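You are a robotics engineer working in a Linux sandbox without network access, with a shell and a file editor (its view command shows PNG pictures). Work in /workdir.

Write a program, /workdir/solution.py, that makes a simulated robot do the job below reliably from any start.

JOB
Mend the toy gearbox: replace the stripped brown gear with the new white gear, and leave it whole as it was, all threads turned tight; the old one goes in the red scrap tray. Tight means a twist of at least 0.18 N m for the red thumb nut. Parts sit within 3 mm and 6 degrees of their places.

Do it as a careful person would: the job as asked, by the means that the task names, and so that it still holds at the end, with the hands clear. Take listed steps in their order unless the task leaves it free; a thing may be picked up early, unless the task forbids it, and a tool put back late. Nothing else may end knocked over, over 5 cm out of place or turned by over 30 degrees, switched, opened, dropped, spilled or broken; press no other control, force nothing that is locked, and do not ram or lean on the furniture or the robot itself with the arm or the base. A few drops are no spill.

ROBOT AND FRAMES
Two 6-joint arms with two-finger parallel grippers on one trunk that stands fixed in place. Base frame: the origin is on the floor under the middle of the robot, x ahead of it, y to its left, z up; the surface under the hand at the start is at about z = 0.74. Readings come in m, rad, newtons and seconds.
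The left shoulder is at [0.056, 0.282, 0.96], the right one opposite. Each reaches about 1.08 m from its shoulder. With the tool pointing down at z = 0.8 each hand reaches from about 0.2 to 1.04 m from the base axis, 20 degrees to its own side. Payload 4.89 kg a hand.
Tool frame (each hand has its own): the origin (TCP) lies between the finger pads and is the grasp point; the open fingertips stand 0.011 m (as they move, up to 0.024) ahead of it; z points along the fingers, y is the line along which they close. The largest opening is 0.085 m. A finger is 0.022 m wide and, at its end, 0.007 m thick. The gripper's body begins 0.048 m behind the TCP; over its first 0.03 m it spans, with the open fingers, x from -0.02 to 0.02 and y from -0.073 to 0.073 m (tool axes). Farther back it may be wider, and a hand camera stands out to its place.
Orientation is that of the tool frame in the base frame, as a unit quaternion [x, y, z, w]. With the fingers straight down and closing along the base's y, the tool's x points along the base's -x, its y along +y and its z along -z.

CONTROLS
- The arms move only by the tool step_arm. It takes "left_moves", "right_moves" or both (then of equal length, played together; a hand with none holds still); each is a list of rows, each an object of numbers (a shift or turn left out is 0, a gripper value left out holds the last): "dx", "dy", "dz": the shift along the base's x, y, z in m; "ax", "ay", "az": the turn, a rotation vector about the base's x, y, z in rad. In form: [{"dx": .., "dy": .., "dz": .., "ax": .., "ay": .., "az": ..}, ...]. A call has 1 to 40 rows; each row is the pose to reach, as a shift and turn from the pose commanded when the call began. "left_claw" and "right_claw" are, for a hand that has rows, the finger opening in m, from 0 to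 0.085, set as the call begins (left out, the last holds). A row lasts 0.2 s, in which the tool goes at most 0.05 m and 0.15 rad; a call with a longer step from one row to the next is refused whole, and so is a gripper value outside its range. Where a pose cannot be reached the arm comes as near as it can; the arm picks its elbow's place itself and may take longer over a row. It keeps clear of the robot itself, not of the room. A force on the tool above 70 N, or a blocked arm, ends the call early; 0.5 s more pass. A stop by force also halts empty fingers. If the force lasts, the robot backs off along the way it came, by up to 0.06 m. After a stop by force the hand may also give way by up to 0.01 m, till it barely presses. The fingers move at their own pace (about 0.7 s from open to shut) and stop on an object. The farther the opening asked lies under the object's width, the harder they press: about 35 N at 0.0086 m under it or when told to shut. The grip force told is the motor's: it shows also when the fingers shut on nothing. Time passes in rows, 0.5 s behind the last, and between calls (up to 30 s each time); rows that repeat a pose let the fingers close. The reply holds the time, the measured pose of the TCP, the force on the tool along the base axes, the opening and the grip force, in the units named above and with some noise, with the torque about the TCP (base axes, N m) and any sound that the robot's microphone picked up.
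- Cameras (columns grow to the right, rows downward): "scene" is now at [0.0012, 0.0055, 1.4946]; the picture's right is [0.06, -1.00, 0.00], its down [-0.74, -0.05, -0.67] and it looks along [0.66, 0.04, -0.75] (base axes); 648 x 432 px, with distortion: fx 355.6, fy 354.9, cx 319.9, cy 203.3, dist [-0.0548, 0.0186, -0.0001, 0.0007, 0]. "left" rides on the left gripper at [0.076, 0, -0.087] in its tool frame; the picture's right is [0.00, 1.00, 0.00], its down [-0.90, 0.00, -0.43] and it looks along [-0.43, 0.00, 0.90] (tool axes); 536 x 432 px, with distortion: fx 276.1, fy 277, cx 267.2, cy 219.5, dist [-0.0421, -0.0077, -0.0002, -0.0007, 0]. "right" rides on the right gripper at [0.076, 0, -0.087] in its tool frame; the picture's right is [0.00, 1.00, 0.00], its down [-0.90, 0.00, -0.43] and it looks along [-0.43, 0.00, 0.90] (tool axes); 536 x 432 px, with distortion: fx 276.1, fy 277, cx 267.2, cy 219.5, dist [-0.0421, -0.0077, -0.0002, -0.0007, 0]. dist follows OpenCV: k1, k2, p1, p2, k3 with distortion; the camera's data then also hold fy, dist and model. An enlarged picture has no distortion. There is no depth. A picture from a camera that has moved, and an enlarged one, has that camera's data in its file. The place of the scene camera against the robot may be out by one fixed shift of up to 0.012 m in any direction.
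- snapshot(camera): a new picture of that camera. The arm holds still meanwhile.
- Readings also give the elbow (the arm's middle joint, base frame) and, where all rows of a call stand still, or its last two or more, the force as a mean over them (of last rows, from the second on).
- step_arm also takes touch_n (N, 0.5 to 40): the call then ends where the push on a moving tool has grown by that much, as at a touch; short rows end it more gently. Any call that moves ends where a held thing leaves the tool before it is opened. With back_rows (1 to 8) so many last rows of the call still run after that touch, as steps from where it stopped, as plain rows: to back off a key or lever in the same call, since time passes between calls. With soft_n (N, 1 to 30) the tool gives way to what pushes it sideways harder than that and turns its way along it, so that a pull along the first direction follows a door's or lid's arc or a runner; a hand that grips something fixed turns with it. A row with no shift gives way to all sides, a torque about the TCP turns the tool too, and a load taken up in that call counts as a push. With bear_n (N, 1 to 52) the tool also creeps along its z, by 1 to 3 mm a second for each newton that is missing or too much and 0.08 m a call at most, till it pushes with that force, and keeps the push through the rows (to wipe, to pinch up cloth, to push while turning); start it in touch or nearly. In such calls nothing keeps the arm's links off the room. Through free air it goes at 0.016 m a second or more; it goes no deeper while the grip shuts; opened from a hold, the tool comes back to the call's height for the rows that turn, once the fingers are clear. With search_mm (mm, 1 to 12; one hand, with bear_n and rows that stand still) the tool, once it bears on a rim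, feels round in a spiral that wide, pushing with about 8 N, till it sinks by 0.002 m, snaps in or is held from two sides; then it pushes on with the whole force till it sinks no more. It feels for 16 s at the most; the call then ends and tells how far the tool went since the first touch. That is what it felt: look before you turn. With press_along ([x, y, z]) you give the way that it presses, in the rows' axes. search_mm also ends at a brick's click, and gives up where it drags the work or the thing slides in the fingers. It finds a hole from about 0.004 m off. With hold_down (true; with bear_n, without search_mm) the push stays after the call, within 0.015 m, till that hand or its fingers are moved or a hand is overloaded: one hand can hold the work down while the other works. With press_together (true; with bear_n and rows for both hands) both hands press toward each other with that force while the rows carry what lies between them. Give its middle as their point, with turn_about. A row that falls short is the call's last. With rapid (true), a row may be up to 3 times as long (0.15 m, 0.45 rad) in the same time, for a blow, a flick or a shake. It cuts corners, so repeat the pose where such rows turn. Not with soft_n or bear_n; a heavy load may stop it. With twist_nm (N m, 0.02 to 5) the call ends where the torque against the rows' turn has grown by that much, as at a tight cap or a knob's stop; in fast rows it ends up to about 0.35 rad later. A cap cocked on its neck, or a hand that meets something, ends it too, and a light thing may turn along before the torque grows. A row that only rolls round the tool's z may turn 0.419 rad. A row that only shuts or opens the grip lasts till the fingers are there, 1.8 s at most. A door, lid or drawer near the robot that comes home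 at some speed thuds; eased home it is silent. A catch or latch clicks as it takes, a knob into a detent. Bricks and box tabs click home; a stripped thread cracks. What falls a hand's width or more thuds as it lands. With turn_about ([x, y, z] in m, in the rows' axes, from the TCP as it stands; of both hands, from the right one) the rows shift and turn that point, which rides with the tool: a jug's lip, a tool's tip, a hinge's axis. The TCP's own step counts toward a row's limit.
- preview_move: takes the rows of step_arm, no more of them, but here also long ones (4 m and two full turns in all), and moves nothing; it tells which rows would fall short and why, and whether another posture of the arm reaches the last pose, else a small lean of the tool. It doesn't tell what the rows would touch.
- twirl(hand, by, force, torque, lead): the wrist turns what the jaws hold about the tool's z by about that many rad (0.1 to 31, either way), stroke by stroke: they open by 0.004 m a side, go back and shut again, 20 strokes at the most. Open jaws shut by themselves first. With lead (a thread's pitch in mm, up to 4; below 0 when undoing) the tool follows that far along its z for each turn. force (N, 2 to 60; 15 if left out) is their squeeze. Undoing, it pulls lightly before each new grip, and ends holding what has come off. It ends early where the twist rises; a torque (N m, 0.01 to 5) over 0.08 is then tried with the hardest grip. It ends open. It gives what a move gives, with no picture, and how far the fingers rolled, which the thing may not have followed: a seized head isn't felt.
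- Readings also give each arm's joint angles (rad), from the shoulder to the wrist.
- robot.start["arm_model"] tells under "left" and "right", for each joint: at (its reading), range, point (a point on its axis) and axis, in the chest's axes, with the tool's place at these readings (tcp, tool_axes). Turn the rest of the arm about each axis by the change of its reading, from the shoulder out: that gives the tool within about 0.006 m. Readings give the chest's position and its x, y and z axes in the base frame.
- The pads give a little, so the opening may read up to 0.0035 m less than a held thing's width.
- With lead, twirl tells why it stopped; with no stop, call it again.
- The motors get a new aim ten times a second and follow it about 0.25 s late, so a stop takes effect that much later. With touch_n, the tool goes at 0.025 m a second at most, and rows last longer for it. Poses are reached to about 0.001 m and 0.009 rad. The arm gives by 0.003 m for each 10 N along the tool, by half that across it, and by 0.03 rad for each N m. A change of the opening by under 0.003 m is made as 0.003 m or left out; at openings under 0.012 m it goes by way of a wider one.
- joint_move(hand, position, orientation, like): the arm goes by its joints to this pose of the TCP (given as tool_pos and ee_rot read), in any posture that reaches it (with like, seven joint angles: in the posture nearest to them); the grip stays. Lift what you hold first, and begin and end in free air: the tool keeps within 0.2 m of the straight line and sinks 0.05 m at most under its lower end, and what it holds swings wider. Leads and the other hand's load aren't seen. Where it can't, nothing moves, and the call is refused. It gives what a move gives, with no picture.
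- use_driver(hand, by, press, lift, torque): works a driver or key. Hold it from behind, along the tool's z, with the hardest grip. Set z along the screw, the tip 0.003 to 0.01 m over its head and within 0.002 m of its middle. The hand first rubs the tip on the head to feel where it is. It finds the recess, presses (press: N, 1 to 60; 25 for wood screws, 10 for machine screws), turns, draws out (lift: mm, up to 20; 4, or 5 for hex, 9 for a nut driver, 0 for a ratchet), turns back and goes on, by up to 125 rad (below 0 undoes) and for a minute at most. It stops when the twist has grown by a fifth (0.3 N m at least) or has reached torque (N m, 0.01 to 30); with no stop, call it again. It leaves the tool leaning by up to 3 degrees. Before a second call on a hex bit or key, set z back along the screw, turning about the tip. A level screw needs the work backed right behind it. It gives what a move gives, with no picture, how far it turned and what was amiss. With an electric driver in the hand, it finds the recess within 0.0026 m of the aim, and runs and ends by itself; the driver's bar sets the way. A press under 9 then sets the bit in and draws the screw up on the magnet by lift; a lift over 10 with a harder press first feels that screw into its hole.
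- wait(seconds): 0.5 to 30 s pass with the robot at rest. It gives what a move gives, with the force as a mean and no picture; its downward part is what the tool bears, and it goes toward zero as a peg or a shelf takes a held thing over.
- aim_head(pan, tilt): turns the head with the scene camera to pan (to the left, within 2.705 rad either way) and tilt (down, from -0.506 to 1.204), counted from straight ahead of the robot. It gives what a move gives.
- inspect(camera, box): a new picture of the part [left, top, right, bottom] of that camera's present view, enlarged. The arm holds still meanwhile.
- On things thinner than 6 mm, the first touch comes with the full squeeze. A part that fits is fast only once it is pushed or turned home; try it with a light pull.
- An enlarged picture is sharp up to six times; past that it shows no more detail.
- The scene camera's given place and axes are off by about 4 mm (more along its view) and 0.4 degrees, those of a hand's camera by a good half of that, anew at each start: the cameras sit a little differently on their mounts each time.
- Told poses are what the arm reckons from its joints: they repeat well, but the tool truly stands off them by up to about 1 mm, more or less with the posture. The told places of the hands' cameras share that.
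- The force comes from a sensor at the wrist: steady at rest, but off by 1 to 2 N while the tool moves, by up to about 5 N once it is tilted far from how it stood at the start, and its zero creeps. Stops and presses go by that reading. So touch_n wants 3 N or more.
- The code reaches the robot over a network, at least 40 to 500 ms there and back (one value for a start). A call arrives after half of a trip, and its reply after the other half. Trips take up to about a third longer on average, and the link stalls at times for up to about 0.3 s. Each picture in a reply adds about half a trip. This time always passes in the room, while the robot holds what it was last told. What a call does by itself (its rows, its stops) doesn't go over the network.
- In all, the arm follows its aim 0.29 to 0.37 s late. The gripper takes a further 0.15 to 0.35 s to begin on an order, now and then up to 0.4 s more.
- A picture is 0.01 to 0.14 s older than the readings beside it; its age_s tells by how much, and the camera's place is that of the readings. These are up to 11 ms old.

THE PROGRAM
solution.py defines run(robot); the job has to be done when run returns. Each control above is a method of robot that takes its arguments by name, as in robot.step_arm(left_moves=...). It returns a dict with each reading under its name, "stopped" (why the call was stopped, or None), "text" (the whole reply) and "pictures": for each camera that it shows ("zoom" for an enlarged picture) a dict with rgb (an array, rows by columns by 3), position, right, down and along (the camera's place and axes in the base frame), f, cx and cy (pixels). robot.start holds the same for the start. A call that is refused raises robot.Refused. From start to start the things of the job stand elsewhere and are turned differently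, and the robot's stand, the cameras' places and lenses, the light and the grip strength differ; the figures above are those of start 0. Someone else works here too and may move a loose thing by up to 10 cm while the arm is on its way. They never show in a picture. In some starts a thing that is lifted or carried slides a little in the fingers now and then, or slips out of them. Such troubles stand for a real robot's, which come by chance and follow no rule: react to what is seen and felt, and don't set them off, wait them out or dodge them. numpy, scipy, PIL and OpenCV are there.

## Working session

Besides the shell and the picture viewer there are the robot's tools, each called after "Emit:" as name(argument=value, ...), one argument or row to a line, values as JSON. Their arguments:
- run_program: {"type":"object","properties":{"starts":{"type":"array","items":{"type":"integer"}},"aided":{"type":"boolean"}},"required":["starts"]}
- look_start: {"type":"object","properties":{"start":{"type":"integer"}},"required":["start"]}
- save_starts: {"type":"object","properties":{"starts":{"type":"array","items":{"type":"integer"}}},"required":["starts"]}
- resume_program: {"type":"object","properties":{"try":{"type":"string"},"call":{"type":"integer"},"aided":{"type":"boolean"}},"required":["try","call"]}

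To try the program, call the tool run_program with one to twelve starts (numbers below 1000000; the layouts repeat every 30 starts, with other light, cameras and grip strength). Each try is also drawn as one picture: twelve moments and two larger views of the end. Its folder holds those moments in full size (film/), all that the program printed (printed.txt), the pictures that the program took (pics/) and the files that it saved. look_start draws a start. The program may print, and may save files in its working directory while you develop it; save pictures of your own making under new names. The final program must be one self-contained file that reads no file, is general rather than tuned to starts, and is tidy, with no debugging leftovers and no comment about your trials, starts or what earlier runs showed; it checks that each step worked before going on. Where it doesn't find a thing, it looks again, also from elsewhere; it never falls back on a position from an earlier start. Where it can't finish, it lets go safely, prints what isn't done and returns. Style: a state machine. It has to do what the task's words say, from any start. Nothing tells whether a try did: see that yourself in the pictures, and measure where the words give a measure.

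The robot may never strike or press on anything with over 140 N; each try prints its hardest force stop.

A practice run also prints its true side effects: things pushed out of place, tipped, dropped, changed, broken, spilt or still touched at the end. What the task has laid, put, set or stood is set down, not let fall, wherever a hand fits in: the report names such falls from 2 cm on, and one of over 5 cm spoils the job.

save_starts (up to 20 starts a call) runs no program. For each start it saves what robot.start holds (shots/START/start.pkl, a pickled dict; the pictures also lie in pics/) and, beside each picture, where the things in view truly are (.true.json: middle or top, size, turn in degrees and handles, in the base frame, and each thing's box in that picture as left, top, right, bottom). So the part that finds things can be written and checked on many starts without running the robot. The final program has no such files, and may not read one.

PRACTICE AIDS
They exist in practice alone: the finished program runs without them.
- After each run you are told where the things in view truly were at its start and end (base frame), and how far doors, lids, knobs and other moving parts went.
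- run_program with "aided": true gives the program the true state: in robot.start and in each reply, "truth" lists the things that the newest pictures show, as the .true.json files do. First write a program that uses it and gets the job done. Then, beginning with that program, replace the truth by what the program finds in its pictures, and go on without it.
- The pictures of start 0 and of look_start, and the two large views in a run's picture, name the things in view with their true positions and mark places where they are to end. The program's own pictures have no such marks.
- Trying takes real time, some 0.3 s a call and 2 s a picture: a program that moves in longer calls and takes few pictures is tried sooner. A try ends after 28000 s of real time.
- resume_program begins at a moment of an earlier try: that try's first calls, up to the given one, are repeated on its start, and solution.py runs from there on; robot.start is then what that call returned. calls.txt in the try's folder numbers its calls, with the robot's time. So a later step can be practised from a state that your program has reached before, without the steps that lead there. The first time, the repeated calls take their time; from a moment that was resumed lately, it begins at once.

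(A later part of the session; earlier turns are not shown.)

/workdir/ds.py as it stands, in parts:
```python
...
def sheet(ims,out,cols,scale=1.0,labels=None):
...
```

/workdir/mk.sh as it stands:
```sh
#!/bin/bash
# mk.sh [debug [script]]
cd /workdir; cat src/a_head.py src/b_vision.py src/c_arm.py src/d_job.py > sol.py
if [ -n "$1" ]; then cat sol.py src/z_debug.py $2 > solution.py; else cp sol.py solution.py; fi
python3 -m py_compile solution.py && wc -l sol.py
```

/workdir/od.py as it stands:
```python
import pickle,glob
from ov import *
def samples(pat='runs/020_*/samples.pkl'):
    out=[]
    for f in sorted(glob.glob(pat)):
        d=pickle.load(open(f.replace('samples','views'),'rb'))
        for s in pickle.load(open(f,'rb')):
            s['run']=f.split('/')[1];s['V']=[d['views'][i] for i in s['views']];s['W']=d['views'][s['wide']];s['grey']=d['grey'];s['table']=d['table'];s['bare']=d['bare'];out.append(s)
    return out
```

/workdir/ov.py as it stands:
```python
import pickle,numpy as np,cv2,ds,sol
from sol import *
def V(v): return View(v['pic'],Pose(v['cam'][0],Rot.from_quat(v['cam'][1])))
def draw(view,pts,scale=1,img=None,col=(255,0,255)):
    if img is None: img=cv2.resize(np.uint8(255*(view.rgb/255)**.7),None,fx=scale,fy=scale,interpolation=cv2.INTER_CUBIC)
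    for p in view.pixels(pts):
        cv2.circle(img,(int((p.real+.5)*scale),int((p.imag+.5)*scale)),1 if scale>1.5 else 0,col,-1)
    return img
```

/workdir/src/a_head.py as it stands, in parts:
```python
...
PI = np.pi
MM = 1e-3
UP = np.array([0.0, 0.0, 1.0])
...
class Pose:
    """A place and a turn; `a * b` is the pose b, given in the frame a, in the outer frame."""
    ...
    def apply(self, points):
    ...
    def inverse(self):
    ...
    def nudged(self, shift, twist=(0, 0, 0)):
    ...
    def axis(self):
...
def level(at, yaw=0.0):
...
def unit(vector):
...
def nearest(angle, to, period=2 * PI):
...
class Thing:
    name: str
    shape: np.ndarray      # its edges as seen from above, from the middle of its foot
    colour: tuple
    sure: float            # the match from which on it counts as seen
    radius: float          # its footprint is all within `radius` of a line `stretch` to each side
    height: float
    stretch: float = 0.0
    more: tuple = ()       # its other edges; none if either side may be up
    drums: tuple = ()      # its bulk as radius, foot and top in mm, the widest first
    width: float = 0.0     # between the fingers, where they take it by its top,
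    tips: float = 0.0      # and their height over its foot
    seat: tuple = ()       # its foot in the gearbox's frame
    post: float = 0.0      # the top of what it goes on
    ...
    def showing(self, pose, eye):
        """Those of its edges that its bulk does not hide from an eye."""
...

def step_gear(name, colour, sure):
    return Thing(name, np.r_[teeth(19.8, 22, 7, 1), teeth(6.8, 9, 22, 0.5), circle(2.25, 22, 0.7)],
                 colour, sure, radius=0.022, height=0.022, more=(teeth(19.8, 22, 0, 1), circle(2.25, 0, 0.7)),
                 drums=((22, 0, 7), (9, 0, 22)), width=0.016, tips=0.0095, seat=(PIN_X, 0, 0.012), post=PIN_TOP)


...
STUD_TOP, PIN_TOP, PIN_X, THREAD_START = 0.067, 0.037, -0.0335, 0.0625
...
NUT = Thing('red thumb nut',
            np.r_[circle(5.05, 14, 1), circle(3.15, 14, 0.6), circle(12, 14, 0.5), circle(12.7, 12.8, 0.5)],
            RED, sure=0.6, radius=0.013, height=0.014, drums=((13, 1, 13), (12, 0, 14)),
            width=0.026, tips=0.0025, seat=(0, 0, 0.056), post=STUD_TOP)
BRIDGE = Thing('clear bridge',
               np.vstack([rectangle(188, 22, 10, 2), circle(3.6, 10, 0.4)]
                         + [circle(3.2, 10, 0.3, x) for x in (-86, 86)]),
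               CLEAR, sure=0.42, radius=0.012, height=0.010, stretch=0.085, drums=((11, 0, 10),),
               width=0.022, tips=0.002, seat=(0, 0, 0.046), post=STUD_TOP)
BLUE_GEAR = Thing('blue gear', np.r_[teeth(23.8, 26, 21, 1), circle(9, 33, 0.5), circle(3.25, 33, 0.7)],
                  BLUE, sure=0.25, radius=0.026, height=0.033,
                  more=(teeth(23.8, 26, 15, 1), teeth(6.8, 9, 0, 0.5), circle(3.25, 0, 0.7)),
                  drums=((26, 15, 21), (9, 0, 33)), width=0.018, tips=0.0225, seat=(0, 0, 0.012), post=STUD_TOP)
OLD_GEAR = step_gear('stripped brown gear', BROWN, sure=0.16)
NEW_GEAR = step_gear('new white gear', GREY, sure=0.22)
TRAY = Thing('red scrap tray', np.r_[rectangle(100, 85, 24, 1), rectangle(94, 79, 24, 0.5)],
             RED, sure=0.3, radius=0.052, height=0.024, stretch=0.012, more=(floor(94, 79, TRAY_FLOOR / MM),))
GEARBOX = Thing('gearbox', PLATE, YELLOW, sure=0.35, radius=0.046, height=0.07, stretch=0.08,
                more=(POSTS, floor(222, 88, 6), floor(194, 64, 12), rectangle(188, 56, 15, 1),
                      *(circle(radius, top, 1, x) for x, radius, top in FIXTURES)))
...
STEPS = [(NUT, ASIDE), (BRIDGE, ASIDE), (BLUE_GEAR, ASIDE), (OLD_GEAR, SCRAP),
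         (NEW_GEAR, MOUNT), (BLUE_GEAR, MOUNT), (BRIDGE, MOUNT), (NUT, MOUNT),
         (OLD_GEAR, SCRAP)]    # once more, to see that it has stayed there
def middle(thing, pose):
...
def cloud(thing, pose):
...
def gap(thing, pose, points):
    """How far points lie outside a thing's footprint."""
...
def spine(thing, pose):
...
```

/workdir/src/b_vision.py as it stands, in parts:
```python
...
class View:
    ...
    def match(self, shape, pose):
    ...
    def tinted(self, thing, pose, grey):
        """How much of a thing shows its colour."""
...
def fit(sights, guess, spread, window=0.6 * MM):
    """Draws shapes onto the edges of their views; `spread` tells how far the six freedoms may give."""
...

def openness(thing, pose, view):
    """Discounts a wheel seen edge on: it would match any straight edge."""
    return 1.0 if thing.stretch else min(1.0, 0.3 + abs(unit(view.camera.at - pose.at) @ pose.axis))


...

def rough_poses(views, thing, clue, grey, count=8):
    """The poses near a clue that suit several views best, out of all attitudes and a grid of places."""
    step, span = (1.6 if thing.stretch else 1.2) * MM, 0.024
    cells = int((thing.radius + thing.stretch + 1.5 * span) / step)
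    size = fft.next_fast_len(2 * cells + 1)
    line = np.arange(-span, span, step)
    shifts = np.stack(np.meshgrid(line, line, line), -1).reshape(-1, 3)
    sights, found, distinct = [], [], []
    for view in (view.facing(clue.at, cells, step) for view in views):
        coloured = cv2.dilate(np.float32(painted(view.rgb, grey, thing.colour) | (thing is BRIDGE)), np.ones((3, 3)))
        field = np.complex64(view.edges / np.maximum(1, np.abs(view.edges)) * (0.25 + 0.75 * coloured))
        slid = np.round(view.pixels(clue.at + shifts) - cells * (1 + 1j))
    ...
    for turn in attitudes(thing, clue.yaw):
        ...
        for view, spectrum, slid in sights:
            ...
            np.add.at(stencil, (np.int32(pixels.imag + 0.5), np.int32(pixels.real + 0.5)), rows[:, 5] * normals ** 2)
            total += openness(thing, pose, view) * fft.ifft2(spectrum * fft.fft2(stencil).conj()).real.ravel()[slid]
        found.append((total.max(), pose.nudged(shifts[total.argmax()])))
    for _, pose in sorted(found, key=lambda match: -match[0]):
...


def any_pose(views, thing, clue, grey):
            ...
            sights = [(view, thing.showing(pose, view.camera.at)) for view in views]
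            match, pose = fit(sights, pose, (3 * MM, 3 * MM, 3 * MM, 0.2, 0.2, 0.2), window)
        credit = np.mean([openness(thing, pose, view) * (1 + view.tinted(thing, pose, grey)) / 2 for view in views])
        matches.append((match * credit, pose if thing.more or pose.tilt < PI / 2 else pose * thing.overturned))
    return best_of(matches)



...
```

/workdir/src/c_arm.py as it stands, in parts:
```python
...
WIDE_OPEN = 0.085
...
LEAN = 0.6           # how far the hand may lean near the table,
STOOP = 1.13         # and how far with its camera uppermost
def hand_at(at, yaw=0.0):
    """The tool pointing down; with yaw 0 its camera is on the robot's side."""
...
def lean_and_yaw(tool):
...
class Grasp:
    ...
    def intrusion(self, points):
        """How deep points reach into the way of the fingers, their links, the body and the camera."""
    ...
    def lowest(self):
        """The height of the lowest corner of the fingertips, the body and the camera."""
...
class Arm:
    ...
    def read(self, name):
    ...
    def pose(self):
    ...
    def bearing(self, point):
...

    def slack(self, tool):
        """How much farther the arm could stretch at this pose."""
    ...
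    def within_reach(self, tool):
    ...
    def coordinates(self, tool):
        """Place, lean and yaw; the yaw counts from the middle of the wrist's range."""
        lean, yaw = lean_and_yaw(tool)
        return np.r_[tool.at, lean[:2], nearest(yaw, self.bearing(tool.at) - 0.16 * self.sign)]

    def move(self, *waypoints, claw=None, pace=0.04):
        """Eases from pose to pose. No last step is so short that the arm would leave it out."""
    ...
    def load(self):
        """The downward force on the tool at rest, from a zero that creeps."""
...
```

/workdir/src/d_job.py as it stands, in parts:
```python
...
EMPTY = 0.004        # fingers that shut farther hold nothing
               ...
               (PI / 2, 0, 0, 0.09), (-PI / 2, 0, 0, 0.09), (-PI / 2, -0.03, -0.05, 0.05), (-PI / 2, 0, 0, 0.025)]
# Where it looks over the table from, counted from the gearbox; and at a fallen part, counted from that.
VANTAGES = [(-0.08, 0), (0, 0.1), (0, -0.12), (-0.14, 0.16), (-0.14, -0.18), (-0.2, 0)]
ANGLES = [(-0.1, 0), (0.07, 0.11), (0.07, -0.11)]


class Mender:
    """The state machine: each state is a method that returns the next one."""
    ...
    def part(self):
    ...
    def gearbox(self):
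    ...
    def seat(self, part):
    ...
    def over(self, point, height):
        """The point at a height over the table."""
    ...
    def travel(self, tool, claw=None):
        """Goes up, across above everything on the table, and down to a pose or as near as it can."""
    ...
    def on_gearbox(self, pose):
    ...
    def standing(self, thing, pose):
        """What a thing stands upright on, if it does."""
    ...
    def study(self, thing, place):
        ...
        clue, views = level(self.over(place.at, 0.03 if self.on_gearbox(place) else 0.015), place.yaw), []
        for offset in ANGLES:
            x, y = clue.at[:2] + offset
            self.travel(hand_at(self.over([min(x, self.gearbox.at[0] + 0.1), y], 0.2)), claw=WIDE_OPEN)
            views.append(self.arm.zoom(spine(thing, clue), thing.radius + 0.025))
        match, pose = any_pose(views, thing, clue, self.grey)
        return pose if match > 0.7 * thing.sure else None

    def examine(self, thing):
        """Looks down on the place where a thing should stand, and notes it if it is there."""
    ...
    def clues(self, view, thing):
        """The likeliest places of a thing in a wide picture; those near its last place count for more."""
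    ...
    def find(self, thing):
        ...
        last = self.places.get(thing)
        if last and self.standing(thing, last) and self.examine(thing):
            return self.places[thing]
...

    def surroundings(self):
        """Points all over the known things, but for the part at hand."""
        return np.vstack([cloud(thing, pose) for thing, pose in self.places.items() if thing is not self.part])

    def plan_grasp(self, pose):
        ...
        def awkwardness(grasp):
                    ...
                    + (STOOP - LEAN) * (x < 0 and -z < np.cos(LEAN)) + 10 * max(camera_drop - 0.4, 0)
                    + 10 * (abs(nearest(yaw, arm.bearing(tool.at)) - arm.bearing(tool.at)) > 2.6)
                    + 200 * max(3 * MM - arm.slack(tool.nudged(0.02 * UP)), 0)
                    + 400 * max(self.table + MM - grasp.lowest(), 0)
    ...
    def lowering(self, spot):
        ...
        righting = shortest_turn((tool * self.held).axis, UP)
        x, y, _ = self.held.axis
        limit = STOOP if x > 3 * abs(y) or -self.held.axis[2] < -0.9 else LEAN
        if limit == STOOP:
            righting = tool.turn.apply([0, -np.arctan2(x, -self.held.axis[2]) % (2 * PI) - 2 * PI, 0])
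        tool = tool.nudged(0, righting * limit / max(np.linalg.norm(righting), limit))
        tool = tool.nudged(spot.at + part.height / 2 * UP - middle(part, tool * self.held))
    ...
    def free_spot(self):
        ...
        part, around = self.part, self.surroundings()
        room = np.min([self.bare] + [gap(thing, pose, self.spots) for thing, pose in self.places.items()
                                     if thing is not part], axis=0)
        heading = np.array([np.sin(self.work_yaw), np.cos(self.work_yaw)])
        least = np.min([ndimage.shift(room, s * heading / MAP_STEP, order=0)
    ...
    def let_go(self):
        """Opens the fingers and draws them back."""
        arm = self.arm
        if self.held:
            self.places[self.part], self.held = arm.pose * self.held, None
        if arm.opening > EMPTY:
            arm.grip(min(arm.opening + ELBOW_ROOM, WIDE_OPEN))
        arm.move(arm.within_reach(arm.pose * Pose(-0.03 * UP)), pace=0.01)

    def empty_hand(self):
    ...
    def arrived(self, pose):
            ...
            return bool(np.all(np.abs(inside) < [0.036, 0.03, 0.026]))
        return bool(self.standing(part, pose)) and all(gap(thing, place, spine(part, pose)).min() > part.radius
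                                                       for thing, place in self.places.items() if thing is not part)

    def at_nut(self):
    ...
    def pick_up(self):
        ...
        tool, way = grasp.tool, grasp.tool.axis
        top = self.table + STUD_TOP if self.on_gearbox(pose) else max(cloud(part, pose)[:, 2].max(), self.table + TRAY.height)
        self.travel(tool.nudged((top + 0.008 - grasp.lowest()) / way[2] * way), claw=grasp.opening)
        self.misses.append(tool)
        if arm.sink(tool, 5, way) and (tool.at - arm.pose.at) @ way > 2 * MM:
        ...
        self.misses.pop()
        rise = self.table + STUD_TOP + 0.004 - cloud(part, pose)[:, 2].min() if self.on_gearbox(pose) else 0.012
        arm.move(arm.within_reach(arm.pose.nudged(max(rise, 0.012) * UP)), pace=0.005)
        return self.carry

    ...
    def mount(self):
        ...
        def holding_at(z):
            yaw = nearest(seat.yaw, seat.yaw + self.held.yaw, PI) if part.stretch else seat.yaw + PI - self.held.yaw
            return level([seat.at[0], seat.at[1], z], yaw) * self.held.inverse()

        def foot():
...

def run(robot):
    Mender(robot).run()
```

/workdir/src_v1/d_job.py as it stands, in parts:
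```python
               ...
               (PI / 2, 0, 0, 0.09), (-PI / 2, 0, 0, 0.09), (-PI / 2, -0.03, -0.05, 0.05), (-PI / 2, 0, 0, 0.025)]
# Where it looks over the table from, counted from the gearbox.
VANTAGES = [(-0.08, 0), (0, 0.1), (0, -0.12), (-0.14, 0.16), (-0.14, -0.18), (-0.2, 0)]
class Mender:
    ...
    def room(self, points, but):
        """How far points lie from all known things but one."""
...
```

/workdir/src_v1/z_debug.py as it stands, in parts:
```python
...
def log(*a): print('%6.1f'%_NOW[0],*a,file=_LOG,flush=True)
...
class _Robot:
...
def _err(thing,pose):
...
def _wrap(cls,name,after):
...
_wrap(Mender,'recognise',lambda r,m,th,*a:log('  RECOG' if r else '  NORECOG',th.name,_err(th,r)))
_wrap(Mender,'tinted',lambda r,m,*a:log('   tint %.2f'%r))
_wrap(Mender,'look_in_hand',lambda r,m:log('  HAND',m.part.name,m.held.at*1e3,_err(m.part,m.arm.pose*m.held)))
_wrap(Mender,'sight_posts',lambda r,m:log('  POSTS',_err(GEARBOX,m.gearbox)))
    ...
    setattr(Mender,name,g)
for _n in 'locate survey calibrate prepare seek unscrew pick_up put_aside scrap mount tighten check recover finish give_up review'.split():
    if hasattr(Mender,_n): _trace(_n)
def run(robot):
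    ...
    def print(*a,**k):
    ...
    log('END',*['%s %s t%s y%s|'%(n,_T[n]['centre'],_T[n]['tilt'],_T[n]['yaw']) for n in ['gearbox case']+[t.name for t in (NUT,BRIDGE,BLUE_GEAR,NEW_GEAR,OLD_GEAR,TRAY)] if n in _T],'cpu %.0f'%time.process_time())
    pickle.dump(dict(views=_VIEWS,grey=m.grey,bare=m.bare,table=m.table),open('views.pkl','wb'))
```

```bash
cd /workdir && cat > ed.py <<'E'
def sub(path,*pairs):
    p='/workdir/src/'+path;s=open(p).read()
    for a,b in zip(pairs[::2],pairs[1::2]):
        assert s.count(a)==1,(s.count(a),a)
        s=s.replace(a,b)
    open(p,'w').write(s)
E
python3 - <<'E'
from ed import sub
sub('d_job.py',
'''            yaw = nearest(seat.yaw, seat.yaw + self.held.yaw, PI) if part.stretch else seat.yaw + PI - self.held.yaw
            return level([seat.at[0], seat.at[1], z], yaw) * self.held.inverse()
''','''            yaw = (hand_at(seat.at, seat.yaw) * self.held).yaw
            return level(np.r_[seat.at[:2], z], nearest(seat.yaw, yaw, PI) if part.stretch else yaw) * self.held.inverse()
''',
'''        x, y, _ = self.held.axis
        limit = STOOP if x > 3 * abs(y) or -self.held.axis[2] < -0.9 else LEAN
        if limit == STOOP:
            righting = tool.turn.apply([0, -np.arctan2(x, -self.held.axis[2]) % (2 * PI) - 2 * PI, 0])
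''','''        limit = STOOP if self.held.axis[0] > 3 * abs(self.held.axis[1]) else LEAN
''',
'''        top = self.table + STUD_TOP if self.on_gearbox(pose) else max(cloud(part, pose)[:, 2].max(), self.table + TRAY.height)
        self.travel(tool.nudged((top + 0.008 - grasp.lowest()) / way[2] * way), claw=grasp.opening)
''','''        heights, clear = cloud(part, pose)[:, 2], self.table + (STUD_TOP if self.on_gearbox(pose) else TRAY.height)
        self.travel(tool.nudged((max(heights.max(), clear) + 0.008 - grasp.lowest()) / way[2] * way), grasp.opening)
''',
'''        rise = self.table + STUD_TOP + 0.004 - cloud(part, pose)[:, 2].min() if self.on_gearbox(pose) else 0.012
        arm.move(arm.within_reach(arm.pose.nudged(max(rise, 0.012) * UP)), pace=0.005)
''','''        arm.move(arm.within_reach(arm.pose.nudged(max(clear + 0.004 - heights.min(), 0.012) * UP)), pace=0.005)
''',
'''        """Points all over the known things, but for the part at hand."""
        return np.vstack([cloud(thing, pose) for thing, pose in self.places.items() if thing is not self.part])
''','''        """Points all over the known things and under them, but for the part at hand."""
        points = np.vstack([cloud(thing, pose) for thing, pose in self.places.items() if thing is not self.part])
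        return np.vstack([points[points[:, 2] > self.table + drop] - drop * UP for drop in np.arange(0, 0.06, 0.012)])
''',
'''        if self.held:
            self.places[self.part], self.held = arm.pose * self.held, None
        if arm.opening > EMPTY:
''','''        if self.held:
            fell = arm.opening < EMPTY
            self.places[self.part] = arm.pose * self.held * (self.part.overturned if fell else Pose(0 * UP))
            self.held = None
        if arm.opening > EMPTY and arm.read('grasp_force') > 5:
''',
'''        """Opens the fingers and draws them back."""''','''        """Opens the fingers and draws them back. A part that fell may lie any way up."""''',
'''if last and self.standing(thing, last) and self.examine(thing):''','''if last and last.tilt < 0.5 and self.examine(thing):''',
'''        return bool(self.standing(part, pose)) and all(gap(thing, place, spine(part, pose)).min() > part.radius
                                                       for thing, place in self.places.items() if thing is not part)
''','''        return bool(self.standing(part, pose)) and self.room(spine(part, pose)).min() > part.radius + 0.006
''',
'''        room = np.min([self.bare] + [gap(thing, pose, self.spots) for thing, pose in self.places.items()
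                                     if thing is not part], axis=0)
''','''        room = np.minimum(self.bare, self.room(self.spots))
''',
'''    def surroundings(self):''','''    def room(self, points):
        """How far points lie from the known things, but for the part at hand."""
        return np.min([gap(thing, pose, points) for thing, pose in self.places.items() if thing is not self.part], 0)

    def surroundings(self):''',
'''                    + 10 * (abs(nearest(yaw, arm.bearing(tool.at)) - arm.bearing(tool.at)) > 2.6)
''','''                    + 10 * (abs(arm.coordinates(tool)[5] - arm.neutral(tool.at)) > 2.7)
                    + 50 * max(tool.apply([0.11, 0, -0.07])[0] - max(self.gearbox.at[0] + 0.1, tool.at[0] + 0.02), 0)
''')
sub('c_arm.py',
'''        """Place, lean and yaw; the yaw counts from the middle of the wrist's range."""
        lean, yaw = lean_and_yaw(tool)
        return np.r_[tool.at, lean[:2], nearest(yaw, self.bearing(tool.at) - 0.16 * self.sign)]
''','''        """Place, lean, and the yaw that lies within the wrist's range."""
        lean, yaw = lean_and_yaw(tool)
        return np.r_[tool.at, lean[:2], nearest(yaw, self.neutral(tool.at))]
''',
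'''    def slack(self, tool):''','''    def neutral(self, point):
        """The yaw in the middle of the wrist's range."""
        return self.bearing(point) - 0.16 * self.sign

    def slack(self, tool):''')
sub('z_debug.py',
'''_wrap(Mender,'tinted',lambda r,m,*a:log('   tint %.2f'%r))
''','''_wrap(Mender,'study',lambda r,m,th,c:log('  STUDY' if r else '  NOSTUDY',th.name,'clue',(c.at-m.gearbox.at)[:2]*1e3,_err(th,r)))
_ap=any_pose
def any_pose(*a,**k):
    r=_ap(*a,**k);log('   pin_down v%d match %.2f'%(len(_VIEWS)-1,r[0]));return r
def _plog(r,m,pose):
    l,y=lean_and_yaw(r.tool);h=r.tool.inverse()*pose
    log('  PLAN',m.part.name,'at',(pose.at-m.gearbox.at)*1e3,'lean',np.degrees(l[:2]).round(),'yaw %.0f w %.0f/%.0f'%(np.degrees(y),r.width*1e3,r.opening*1e3),'held',h.at*1e3,h.axis,'intr %.1f low %.1f'%(r.intrusion(m.surroundings())*1e3,(r.lowest()-m.table)*1e3))
    _PLANS.append(dict(part=m.part.name,table=m.table,side=m.arm.side,places={t.name:(p.at,p.turn.as_quat()) for t,p in m.places.items()},t=_NOW[0]))
_PLANS=[]
_wrap(Mender,'plan_grasp',_plog)
''',
"unscrew pick_up put_aside","unscrew pick_up carry put_aside",
"table=m.table),open","table=m.table,plans=_PLANS),open",
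"    try:\n        _script","    if '_setup' in globals(): _setup(m)\n    try:\n        _script",
"    pickle.dump(dict(views",'''    print('VERDICT',_verdict(),'t=%.0f'%_NOW[0],_NOTES)
    pickle.dump(dict(views''',
"def run(robot):",'''_NOTES=[]
def _verdict():
    if not _T: return ''
    bad=[];g=np.array(_T['gearbox case']['centre'])
    for n,o in ((NUT.name,(0,0,.027)),(BRIDGE.name,(0,0,.015)),(BLUE_GEAR.name,(0,0,-.008)),(NEW_GEAR.name,(0,.0335,-.013))):
        t=_T.get(n)
        if not t or np.linalg.norm(np.array(t['centre'])-g-o)>.002 or min(t['tilt'],180-t['tilt'] if n in(NUT.name,BRIDGE.name) else 99)>3: bad.append(n)
        elif t['tilt']>90: _NOTES.append(n+' flipped')
    if np.linalg.norm(np.array(_T[OLD_GEAR.name]['centre'])-_T.get(TRAY.name,{'centre':[0,0,0]})['centre'])>.04: bad.append('old')
    return 'BAD %s'%bad if bad else 'ok'
def run(robot):''')
E
cat > inj.py <<'E'

# slip injection
_SALT,_COUNT=1,2
def _setup(m):
    rng=np.random.default_rng(int(abs(m.robot.start['right_tool_pos'][0])*1e4)+1000*_SALT)
    todo=[STEPS[i] for i in rng.choice(8,_COUNT,replace=False)]
    when={s:rng.uniform() for s in todo}; calls={s:int(rng.choice([0,1,1,1])) for s in todo}
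    play=Arm.play
    def g(arm,poses,claw=None,**o):
        s=m.steps[0] if m.steps else None
        if m.held and s in when and len(poses)>5 and not o:
            calls[s]-=1
            if calls[s]<0:
                k=max(1,int(when.pop(s)*len(poses)))
                r=play(arm,poses[:k])
                if r: return r
                log('INJECT',s[0].name,(arm.pose.at-m.gearbox.at)*1e3);_NOTES.append('inj '+s[0].name.split()[-2]+' '+s[1][:5])
                play(arm,[arm.pose],arm.opening+0.012);play(arm,[arm.pose],0.0)
                if arm.opening<EMPTY: return 'the held thing left the tool'
                return play(arm,poses[k:],claw) if poses[k:] else None
        return play(arm,poses,claw,**o)
    Arm.play=g
E
./mk.sh debug && cat > t20.py <<'E'
from od import *
import time,sys
TH={t.name:t for t in (NUT,BRIDGE,BLUE_GEAR,OLD_GEAR,NEW_GEAR)}
class FR:
    start=pickle.load(open('shots/0/start.pkl','rb'))
def mk(s):
    m=Mender(FR); m.arm=m.arms[0]; m.grey=s['grey']; m.table=s['table']; m.places[GEARBOX]=level(*s['gearbox']); m.bare=s['bare']; return m
def one(s):
    th=TH[s['part']];views=[V(v) for v in s['V']];t0=time.time()
    mt,p=any_pose(views,th,level(s['clue'],np.radians(s['truth']['yaw'])+.06),s['grey'])
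    e=(middle(th,p)-s['truth']['centre'])*1e3
    m=mk(s); m.places[th]=level(np.array(s['truth']['centre'])+[.04,.03,0])
    c=m.clues(V(s['W']),th)
    out='%-8s m %.2f tilt %5.1f/%3d err %s %.1fs'%(th.name[:8],mt,np.degrees(p.tilt),s['truth']['tilt'],np.round(e,1),time.time()-t0)
    out+=' clues %s'%[int(np.linalg.norm((q.at-s['truth']['centre'])[:2])*1e3) for q in c]
    return (p.at,p.turn.as_quat()),out
if __name__=='__main__':
    from multiprocessing import Pool
    R=Pool(2).map(one,samples())
    for i,r in enumerate(R): print(i,r[1])
    pickle.dump([r[0] for r in R],open('gp.pkl','wb'))
E
OMP_NUM_THREADS=1 python3 t20.py
```

```text
1287 sol.py
0 clear br m 0.68 tilt  18.8/ 16 err [ 0.9 -0.2 -0.8] 2.5s clues [0, 31, 36]
1 blue gea m 0.47 tilt  31.2/ 31 err [ 0.2  0.2 -0.3] 2.9s clues [0, 268, 41]
2 stripped m 0.35 tilt  21.3/ 21 err [0.2 0.1 0.1] 2.6s clues [2, 106, 34]
3 new whit m 0.26 tilt  11.7/ 11 err [ 0.6 -0.6  0.2] 2.6s clues [3, 61, 28]
4 blue gea m 0.47 tilt  41.3/ 41 err [0.  0.1 0.9] 2.9s clues [1, 263, 254]
5 stripped m 0.30 tilt   3.2/  3 err [-0.  -0.1  0.9] 2.7s clues [7, 62, 64]
6 new whit m 0.40 tilt 132.2/132 err [-0.6 -0.3  0.4] 2.6s clues [9, 106, 87]
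7 blue gea m 0.40 tilt   0.3/  0 err [-0.9 -0.8  0.1] 2.7s clues [8, 33, 36]
8 stripped m 0.41 tilt 179.4/180 err [-0.3 -1.2 -0.9] 2.5s clues [0, 91, 161]
9 new whit m 0.35 tilt   9.1/  9 err [-0.1 -0.8 -0.5] 2.5s clues [7, 41, 178]
10 blue gea m 0.32 tilt 174.3/174 err [ 0.5 -0.3 -0. ] 2.7s clues [1, 299, 347]
11 stripped m 0.22 tilt  24.9/ 25 err [ 0.5 -0.3  0.2] 2.4s clues [1, 58, 44]
12 new whit m 0.30 tilt 131.8/131 err [-0.1 -0.1  0.7] 2.5s clues [9, 46, 176]
13 clear br m 0.74 tilt   0.4/  0 err [ 0.5 -0.2  0.5] 2.3s clues [0, 30, 29]
14 new whit m 0.38 tilt   0.3/  0 err [ 1.  -0.2  0.7] 2.5s clues [1, 53, 34]
15 red thum m 0.48 tilt   1.7/180 err [-0.1 -0.3  0.3] 1.3s clues [0, 98, 198]
16 clear br m 0.64 tilt  90.0/ 90 err [-0.1  0.1 -0.6] 2.3s clues [22, 313, 102]
17 blue gea m 0.38 tilt 174.3/174 err [0.6 0.2 1.2] 2.7s clues [1, 309, 85]
18 stripped m 0.36 tilt   0.3/  0 err [-0.6  0.1  1.1] 2.5s clues [0, 103, 34]
19 new whit m 0.38 tilt 179.3/180 err [ 0.6 -0.1  0.8] 2.5s clues [2, 80, 137]
20 new whit m 0.26 tilt   0.1/  0 err [-0.9  0.3  0.8] 2.4s clues [1, 143, 195]
21 red thum m 0.73 tilt  22.2/ 23 err [-0.7  0.3  0.7] 1.4s clues [2, 163, 296]
22 clear br m 0.46 tilt  65.1/ 46 err [ 27.4 -20.6 -42.8] 2.3s clues [47, 61, 58]
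23 clear br m 0.63 tilt   6.5/174 err [-0.1  0.6  0. ] 2.3s clues [1, 31, 29]
24 blue gea m 0.43 tilt   0.4/  0 err [0.  0.3 0.4] 2.7s clues [6, 38, 347]
25 new whit m 0.36 tilt  16.5/ 17 err [-0.6  1.1  0.8] 2.6s clues [9, 78, 101]
26 red thum m 0.59 tilt   0.3/180 err [-0.8 -0.1  2.5] 1.4s clues [1, 126, 273]
27 clear br m 0.60 tilt  27.1/ 27 err [-0.9 -0.   2.3] 2.5s clues [2, 46, 30]
28 blue gea m 0.43 tilt  56.6/ 56 err [ 0.2 -0.3  1.9] 2.7s clues [2, 203, 42]
29 stripped m 0.12 tilt  74.6/126 err [-3.6  6.6  3.9] 2.6s clues [10, 49, 56]
30 new whit m 0.09 tilt  65.0/134 err [ 9.6 26.4  5. ] 2.6s clues [88, 7, 39]
```

```bash
cd /workdir && cat > t21.py <<'E'
from od import *
import sys
S=samples();G=pickle.load(open('gp.pkl','rb'))
TH={t.name:t for t in (NUT,BRIDGE,BLUE_GEAR,OLD_GEAR,NEW_GEAR)}
ims=[]
for i in map(int,sys.argv[1:]):
    s=S[i];print(i,s['run'],s['kind'],s['truth'],s['gearbox']);p=Pose(G[i][0],Rot.from_quat(G[i][1]))
    for v in s['V']: ims.append(draw(V(v),cloud(TH[s['part']],p)))
ds.sheet(ims,'sheet.png',3,0.8,[str(i//3) for i in range(len(ims))])
E
python3 t21.py 22 29 30
```

```text
22 020_start3 table {'name': 'clear bridge', 'centre': [0.558, -0.173, 0.814], 'size': [0.188, 0.022, 0.01], 'yaw': -90.0, 'tilt': 46, 'foot_top_z': [0.802, 0.825]} (array([ 0.72194077, -0.12975737,  0.7398    ]), np.float64(-1.56660199008407))
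29 020_start8 box {'name': 'stripped brown gear', 'centre': [0.754, -0.064, 0.767], 'size': [0.042, 0.042, 0.022], 'yaw': -153.0, 'tilt': 126, 'foot_top_z': [0.737, 0.797]} (array([ 0.77186503, -0.07943146,  0.7411    ]), np.float64(-1.5740812362447327))
30 020_start8 box {'name': 'new white gear', 'centre': [0.721, -0.074, 0.758], 'size': [0.042, 0.042, 0.022], 'yaw': -49.0, 'tilt': 134, 'foot_top_z': [0.732, 0.784]} (array([ 0.77186503, -0.07943146,  0.7411    ]), np.float64(-1.5740812362447327))
```

View /workdir/sheet.png

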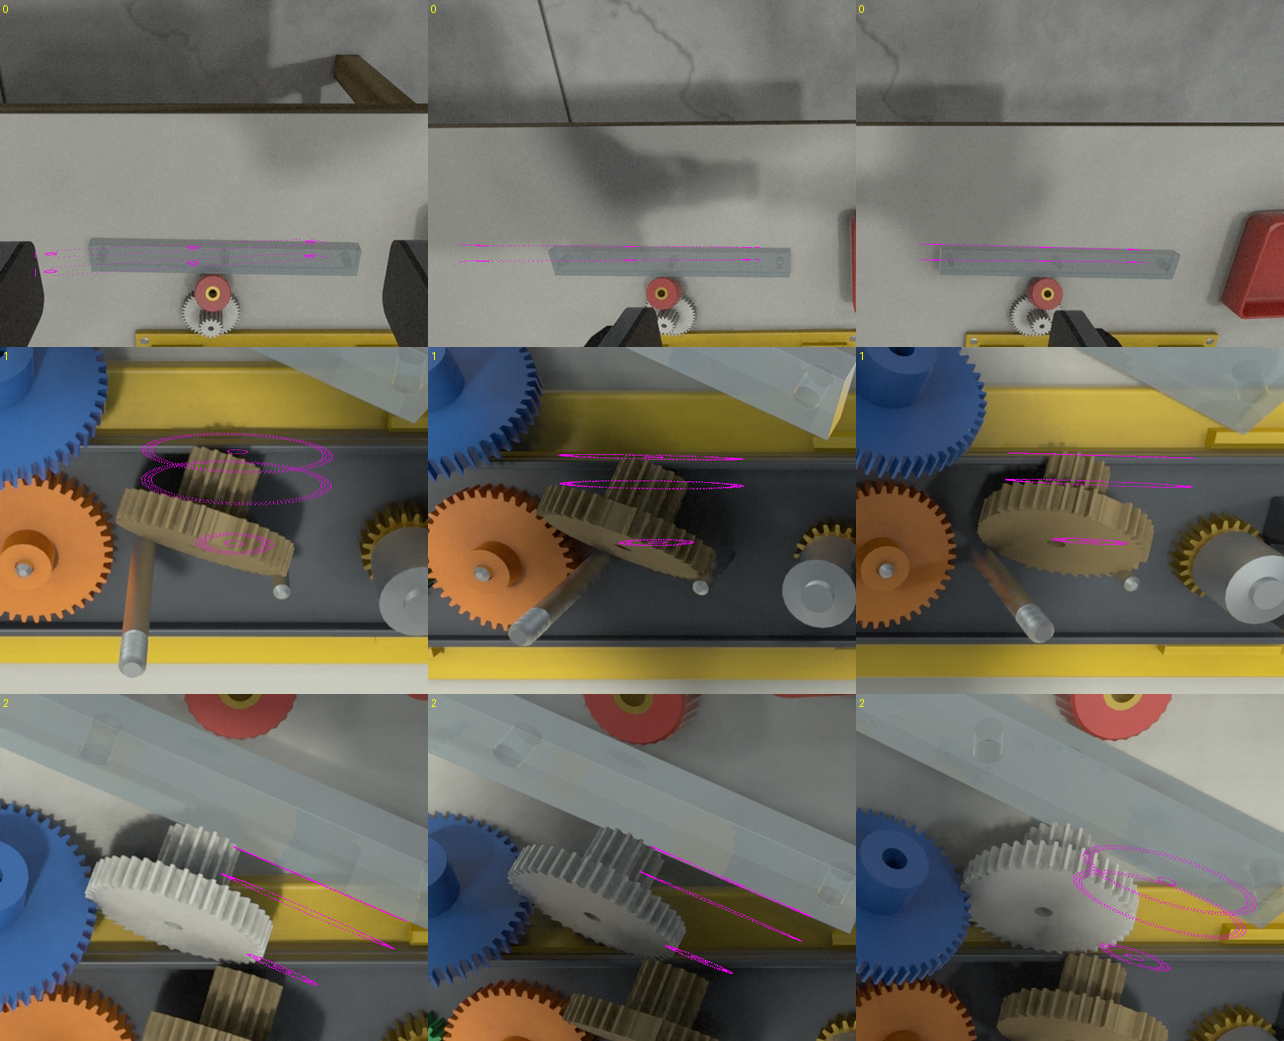

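```bash
cd /workdir && python3 - <<'E'
from ed import sub
sub('d_job.py',
'''# Where it looks over the table from, counted from the gearbox; and at a fallen part, counted from that.''','''# Where it looks over the table from, counted from the gearbox.''',
'''ANGLES = [(-0.1, 0), (0.07, 0.11), (0.07, -0.11)]
''','',
'''        for offset in ANGLES:
            x, y = clue.at[:2] + offset
            self.travel(hand_at(self.over([min(x, self.gearbox.at[0] + 0.1), y], 0.2)), claw=WIDE_OPEN)
''','''        for yaw in (1.9, 0, -1.9):
            x, y, _ = level(clue.at, yaw).apply([-0.05, 0, 0])
            self.travel(hand_at(self.over([min(x, self.gearbox.at[0] + 0.1), y], 0.2), yaw), claw=WIDE_OPEN)
''')
E
./mk.sh debug; cat > t22.py <<'E'
from t20 import *
def one(a):
    i,n=a;s=S[i];th=TH[n];t=s['V'][0]['truth'].get(n)
    if t and np.linalg.norm(np.array(t['centre'])-s['clue'])<0.05+th.stretch: return None
    mt,p=any_pose([V(v) for v in s['V']],th,level(s['clue'],-PI/2),s['grey'])
    return n,round(mt,2),i
S=samples()
if __name__=='__main__':
    from multiprocessing import Pool
    R=[r for r in Pool(2).map(one,[(i,n) for i,s in enumerate(S) for n in TH if n!=s['part']]) if r]
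    for n in TH: print(n,'thr %.2f'%(.7*TH[n].sure),sorted([r[1:] for r in R if r[0]==n])[::-1][:10])
E
OMP_NUM_THREADS=1 python3 t22.py
```

```text
1286 sol.py
red thumb nut thr 0.42 [(np.float64(0.14), 0), (np.float64(0.13), 23), (np.float64(0.13), 16), (np.float64(0.13), 13), (np.float64(0.12), 29), (np.float64(0.12), 9), (np.float64(0.11), 28), (np.float64(0.11), 12), (np.float64(0.1), 22), (np.float64(0.09), 25)]
clear bridge thr 0.29 [(np.float64(0.19), 7), (np.float64(0.1), 12), (np.float64(0.02), 20)]
blue gear thr 0.17 [(np.float64(0.12), 23), (np.float64(0.11), 27), (np.float64(0.11), 16), (np.float64(0.11), 0), (np.float64(0.1), 13), (np.float64(0.07), 12), (np.float64(0.06), 21), (np.float64(0.05), 26), (np.float64(0.05), 22), (np.float64(0.05), 15)]
stripped brown gear thr 0.11 [(np.float64(0.2), 6), (np.float64(0.19), 14), (np.float64(0.18), 25), (np.float64(0.17), 9), (np.float64(0.16), 23), (np.float64(0.16), 0), (np.float64(0.14), 27), (np.float64(0.14), 17), (np.float64(0.13), 20), (np.float64(0.13), 3)]
new white gear thr 0.15 [(np.float64(0.22), 27), (np.float64(0.22), 13), (np.float64(0.21), 8), (np.float64(0.2), 16), (np.float64(0.19), 22), (np.float64(0.18), 18), (np.float64(0.18), 2), (np.float64(0.16), 0), (np.float64(0.15), 5), (np.float64(0.14), 23)]
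```

```bash
cd /workdir && cat > t23.py <<'E'
from t20 import *
def one(a):
    i,n=a;s=S[i];th=TH[n];t=s['V'][0]['truth'].get(n)
    pos=n==s['part']
    if not pos and t and np.linalg.norm(np.array(t['centre'])-s['clue'])<0.05+th.stretch: return None
    views=[V(v) for v in s['V']]
    mt,p=any_pose(views,th,level(s['clue'],-PI/2),s['grey'])
    return n,pos,mt,i,s['part'][:9],np.array([v.match(th.showing(p,v.camera.at),p) for v in views]),np.array([openness(th,p,v) for v in views]),np.array([v.tinted(th,p,s['grey']) for v in views]),round(np.degrees(p.tilt)),round((cloud(th,p)[:,2].min()-s['table'])*1e3)
S=samples();np.set_printoptions(precision=2,suppress=True)
if __name__=='__main__':
    from multiprocessing import Pool
    R=[r for r in Pool(2).map(one,[(i,n) for i,s in enumerate(S) for n in (OLD_GEAR.name,NEW_GEAR.name)]) if r]
    for n in (OLD_GEAR.name,NEW_GEAR.name):
        print(n)
        for r in sorted([r for r in R if r[0]==n],key=lambda r:-r[2])[:19]: print('+' if r[1] else '-','%.2f'%r[2],*r[3:])
E
OMP_NUM_THREADS=1 python3 t23.py
```

```text
stripped brown gear
+ 0.41 8 stripped  [0.42 0.44 0.39] [1. 1. 1.] [1.   0.95 1.  ] 179 0
+ 0.36 18 stripped  [0.36 0.35 0.38] [1. 1. 1.] [0.99 0.98 0.98] 0 0
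+ 0.35 2 stripped  [0.35 0.37 0.36] [1. 1. 1.] [1.   0.95 0.99] 21 0
+ 0.30 5 stripped  [0.34 0.33 0.25] [1. 1. 1.] [1.   0.98 0.98] 3 15
+ 0.22 11 stripped  [0.22 0.11 0.35] [1. 1. 1.] [0.96 0.97 0.98] 25 0
- 0.20 6 new white [0.43 0.4  0.42] [1.   0.87 1.  ] [0. 0. 0.] 132 -1
- 0.19 14 new white [0.37 0.37 0.39] [1. 1. 1.] [0. 0. 0.] 0 0
- 0.18 25 new white [0.36 0.36 0.37] [0.97 1.   1.  ] [0. 0. 0.] 17 12
- 0.17 9 new white [0.3  0.34 0.4 ] [1. 1. 1.] [0. 0. 0.] 9 12
- 0.16 0 clear bri [0.3  0.2  0.15] [0.47 0.31 0.31] [0.69 0.05 0.34] 67 18
- 0.16 23 clear bri [0.54 0.84 0.87] [0.5  0.33 0.33] [0.17 0.   0.  ] 115 3
- 0.14 17 blue gear [0.11 0.66 0.69] [0.59 0.41 0.41] [0.14 0.19 0.34] 112 19
- 0.14 27 clear bri [0.33 0.8  0.84] [0.43 0.34 0.34] [0.17 0.   0.  ] 63 10
- 0.13 20 new white [0.19 0.26 0.34] [1. 1. 1.] [0. 0. 0.] 0 0
- 0.13 3 new white [0.06 0.33 0.36] [1. 1. 1.] [0. 0. 0.] 12 10
- 0.12 13 clear bri [0.55 0.57 0.79] [0.48 0.31 0.31] [0. 0. 0.] 113 12
+ 0.12 29 stripped  [0.2  0.45 0.57] [0.51 0.32 0.3 ] [0.53 0.28 0.7 ] 75 6
- 0.11 16 clear bri [0.41 0.86 0.56] [0.5  0.3  0.31] [0. 0. 0.] 113 20
- 0.10 22 clear bri [0.13 0.11 0.74] [0.47 0.31 0.31] [0. 0. 0.] 115 1
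new white gear
+ 0.40 6 new white [0.43 0.4  0.42] [1.   0.87 1.  ] [1. 1. 1.] 132 -1
+ 0.38 19 new white [0.31 0.41 0.4 ] [1. 1. 1.] [0.98 1.   1.  ] 179 6
+ 0.38 14 new white [0.37 0.37 0.39] [1. 1. 1.] [1. 1. 1.] 0 0
+ 0.36 25 new white [0.36 0.36 0.37] [0.97 1.   1.  ] [1. 1. 1.] 17 12
+ 0.35 9 new white [0.3  0.34 0.4 ] [1. 1. 1.] [1. 1. 1.] 9 12
+ 0.30 12 new white [0.37 0.36 0.39] [0.84 0.57 1.  ] [1. 1. 1.] 132 11
+ 0.26 20 new white [0.19 0.26 0.34] [1. 1. 1.] [1. 1. 1.] 0 0
+ 0.26 3 new white [0.07 0.33 0.37] [1. 1. 1.] [1. 1. 1.] 12 10
- 0.22 13 clear bri [0.55 0.57 0.79] [0.48 0.31 0.31] [0.72 1.   1.  ] 113 12
- 0.22 27 clear bri [0.35 0.76 0.75] [0.46 0.3  0.3 ] [0.98 0.97 0.91] 116 5
- 0.21 8 stripped  [0.42 0.44 0.39] [1. 1. 1.] [0. 0. 0.] 179 0
- 0.20 16 clear bri [0.84 0.3  0.47] [0.33 0.47 0.44] [0.95 0.72 0.73] 62 9
- 0.19 22 clear bri [0.13 0.11 0.74] [0.47 0.31 0.31] [1. 1. 1.] 115 1
- 0.18 18 stripped  [0.36 0.35 0.38] [1. 1. 1.] [0. 0. 0.] 0 0
- 0.18 2 stripped  [0.35 0.37 0.36] [1. 1. 1.] [0. 0. 0.] 21 0
- 0.16 0 clear bri [0.42 0.76 0.8 ] [0.57 0.4  0.39] [0.13 0.   0.  ] 108 -2
- 0.15 5 stripped  [0.34 0.33 0.25] [1. 1. 1.] [0. 0. 0.] 3 15
- 0.14 23 clear bri [0.54 0.83 0.85] [0.5  0.32 0.32] [0.03 0.   0.  ] 115 1
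- 0.11 11 stripped  [0.22 0.11 0.35] [1. 1. 1.] [0. 0. 0.] 25 0
```

```bash
cd /workdir && python3 - <<'E'
from ed import sub
sub('b_vision.py',
"min(1.0, 0.3 + abs(unit(view.camera.at - pose.at) @ pose.axis))","min(1.0, 0.1 + 1.3 * abs(unit(view.camera.at - pose.at) @ pose.axis))",
'''            match, pose = fit(sights, pose, (3 * MM, 3 * MM, 3 * MM, 0.2, 0.2, 0.2), window)
        credit = np.mean([openness(thing, pose, view) * (1 + view.tinted(thing, pose, grey)) / 2 for view in views])
        matches.append((match * credit, pose if thing.more or pose.tilt < PI / 2 else pose * thing.overturned))
''','''            pose = fit(sights, pose, (3 * MM, 3 * MM, 3 * MM, 0.2, 0.2, 0.2), window)[1]
        match = np.mean([view.match(shape, pose) * openness(thing, pose, view)
                         * max(view.tinted(thing, pose, grey), 0.7 * (thing is BRIDGE)) for view, shape in sights])
        matches.append((match, pose if thing.more or pose.tilt < PI / 2 else pose * thing.overturned))
''')
sub('d_job.py',"return pose if match > 0.7 * thing.sure else None","return pose if match > (thing.sure if thing is BRIDGE else 0.15) else None")
E
./mk.sh debug; OMP_NUM_THREADS=1 python3 t20.py | cut -c1-60; OMP_NUM_THREADS=1 python3 t22.py | sed 's/np.float64//g'
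```

```text
1287 sol.py
0 clear br m 0.65 tilt  18.8/ 16 err [ 0.9 -0.2 -0.8] 2.5s c
1 blue gea m 0.47 tilt  31.2/ 31 err [ 0.2  0.2 -0.3] 3.0s c
2 stripped m 0.35 tilt  21.3/ 21 err [0.2 0.1 0.1] 2.6s clue
3 new whit m 0.26 tilt  11.7/ 11 err [ 0.6 -0.6  0.2] 2.6s c
4 blue gea m 0.47 tilt  41.3/ 41 err [0.  0.1 0.9] 2.9s clue
5 stripped m 0.30 tilt   3.2/  3 err [-0.  -0.1  0.9] 2.7s c
6 new whit m 0.40 tilt 132.2/132 err [-0.6 -0.3  0.4] 2.6s c
7 blue gea m 0.39 tilt   0.3/  0 err [-0.9 -0.8  0.1] 2.8s c
8 stripped m 0.41 tilt 179.4/180 err [-0.3 -1.2 -0.9] 2.8s c
9 new whit m 0.35 tilt   9.1/  9 err [-0.1 -0.8 -0.5] 2.7s c
10 blue gea m 0.32 tilt 174.3/174 err [ 0.5 -0.3 -0. ] 2.9s 
11 stripped m 0.22 tilt  24.9/ 25 err [ 0.5 -0.3  0.2] 2.6s 
12 new whit m 0.15 tilt 140.8/131 err [ 0.7 -1.4 -0.7] 2.6s 
13 clear br m 0.74 tilt   0.4/  0 err [ 0.5 -0.2  0.5] 2.5s 
14 new whit m 0.38 tilt   0.3/  0 err [ 1.  -0.2  0.7] 2.7s 
15 red thum m 0.39 tilt   1.7/180 err [-0.1 -0.3  0.3] 1.5s 
16 clear br m 0.63 tilt  90.0/ 90 err [-0.1  0.1 -0.6] 2.6s 
17 blue gea m 0.38 tilt 174.3/174 err [0.6 0.2 1.2] 2.8s clu
18 stripped m 0.36 tilt   0.3/  0 err [-0.6  0.1  1.1] 2.7s 
19 new whit m 0.38 tilt 179.3/180 err [ 0.6 -0.1  0.8] 2.6s 
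20 new whit m 0.26 tilt   0.1/  0 err [-0.9  0.3  0.8] 2.6s 
21 red thum m 0.59 tilt  22.2/ 23 err [-0.7  0.3  0.7] 1.4s 
22 clear br m 0.42 tilt  65.1/ 46 err [ 27.4 -20.6 -42.8] 2.
23 clear br m 0.62 tilt   6.5/174 err [-0.1  0.6  0. ] 2.5s 
24 blue gea m 0.43 tilt   0.4/  0 err [0.  0.3 0.4] 2.8s clu
25 new whit m 0.36 tilt  16.5/ 17 err [-0.6  1.1  0.8] 2.6s 
26 red thum m 0.48 tilt   0.3/180 err [-0.8 -0.1  2.5] 1.5s 
27 clear br m 0.59 tilt  27.1/ 27 err [-0.9 -0.   2.3] 2.4s 
28 blue gea m 0.42 tilt  56.6/ 56 err [ 0.2 -0.3  1.9] 2.9s 
29 stripped m 0.04 tilt 122.6/126 err [ 7.8 -0.2  2.8] 2.7s 
30 new whit m 0.07 tilt 159.1/134 err [ 1.4  2.6 -7.9] 2.7s 
red thumb nut thr 0.42 [((0.15), 16), ((0.06), 23), ((0.04), 6), ((0.02), 0), ((0.0), 29), ((0.0), 28), ((0.0), 25), ((0.0), 24), ((0.0), 22), ((0.0), 20)]
clear bridge thr 0.29 [((0.18), 7), ((0.13), 12), ((0.02), 20)]
blue gear thr 0.17 [((0.01), 23), ((0.01), 0), ((0.0), 30), ((0.0), 29), ((0.0), 27), ((0.0), 26), ((0.0), 22), ((0.0), 21), ((0.0), 20), ((0.0), 16)]
stripped brown gear thr 0.11 [((0.05), 0), ((0.02), 23), ((0.0), 28), ((0.0), 27), ((0.0), 26), ((0.0), 25), ((0.0), 22), ((0.0), 21), ((0.0), 20), ((0.0), 17)]
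new white gear thr 0.15 [((0.12), 16), ((0.12), 13), ((0.07), 0), ((0.06), 22), ((0.05), 27), ((0.05), 26), ((0.04), 23), ((0.04), 15), ((0.03), 29), ((0.0), 28)]
```

```bash
cd /workdir && python3 - <<'E'
from ed import sub
sub('b_vision.py',
'''def openness(thing, pose, view):''','''def openness(thing, pose, view, least):''',
"min(1.0, 0.1 + 1.3 * abs(unit(view.camera.at - pose.at) @ pose.axis))","min(1.0, least + 1.3 * abs(unit(view.camera.at - pose.at) @ pose.axis))",
"            total += openness(thing, pose, view) * fft.ifft2(spectrum * fft.fft2(stencil).conj()).real.ravel()[slid]\n",
"            matches = fft.ifft2(spectrum * fft.fft2(stencil).conj()).real\n            total += openness(thing, pose, view, 0.3) * matches.ravel()[slid]\n",
"* openness(thing, pose, view)\n","* openness(thing, pose, view, 0.1)\n",
"count=8):","count=12):")
sub('a_head.py',
"    sure: float            # the match from which on it counts as seen\n","    sure: float            # the match from which on it counts as seen upright,\n    likely: float          # and as seen in any attitude\n",
"def step_gear(name, colour, sure):","def step_gear(name, colour, sure, likely):",
"colour, sure, radius=0.022","colour, sure, likely, radius=0.022",
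"sure=0.6,","sure=0.6, likely=0.22,","sure=0.42,","sure=0.42, likely=0.42,","sure=0.25,","sure=0.25, likely=0.15,","sure=0.16)","sure=0.16, likely=0.12)","sure=0.22)","sure=0.22, likely=0.17)",
"sure=0.3,","sure=0.3, likely=0.3,","sure=0.35,","sure=0.35, likely=0.35,")
sub('d_job.py',"(thing.sure if thing is BRIDGE else 0.15)","thing.likely")
E
./mk.sh debug; OMP_NUM_THREADS=1 python3 t20.py | cut -c1-60 | sed -n '7p;12,13p;30,31p'; OMP_NUM_THREADS=1 python3 t22.py | sed 's/np.float64//g' | cut -c1-100
```

```text
1289 sol.py
6 new whit m 0.40 tilt 132.2/132 err [-0.6 -0.3  0.4] 3.2s c
11 stripped m 0.22 tilt  24.8/ 25 err [ 0.5 -0.3  0.2] 2.8s 
12 new whit m 0.28 tilt 131.7/131 err [-0.1 -0.1  0.7] 3.1s 
29 stripped m 0.03 tilt  74.6/126 err [-3.6  6.6  3.9] 2.8s 
30 new whit m 0.07 tilt 159.1/134 err [ 1.4  2.6 -7.9] 2.8s 
red thumb nut thr 0.42 [((0.15), 16), ((0.06), 23), ((0.04), 6), ((0.01), 0), ((0.0), 29), ((0.0), 2
clear bridge thr 0.29 [((0.18), 7), ((0.13), 12), ((0.03), 20)]
blue gear thr 0.17 [((0.01), 29), ((0.01), 23), ((0.01), 0), ((0.0), 30), ((0.0), 27), ((0.0), 26), 
stripped brown gear thr 0.11 [((0.05), 0), ((0.03), 17), ((0.02), 23), ((0.02), 4), ((0.02), 3), ((0
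new white gear thr 0.15 [((0.12), 16), ((0.11), 27), ((0.11), 23), ((0.11), 22), ((0.11), 13), ((0.0
```

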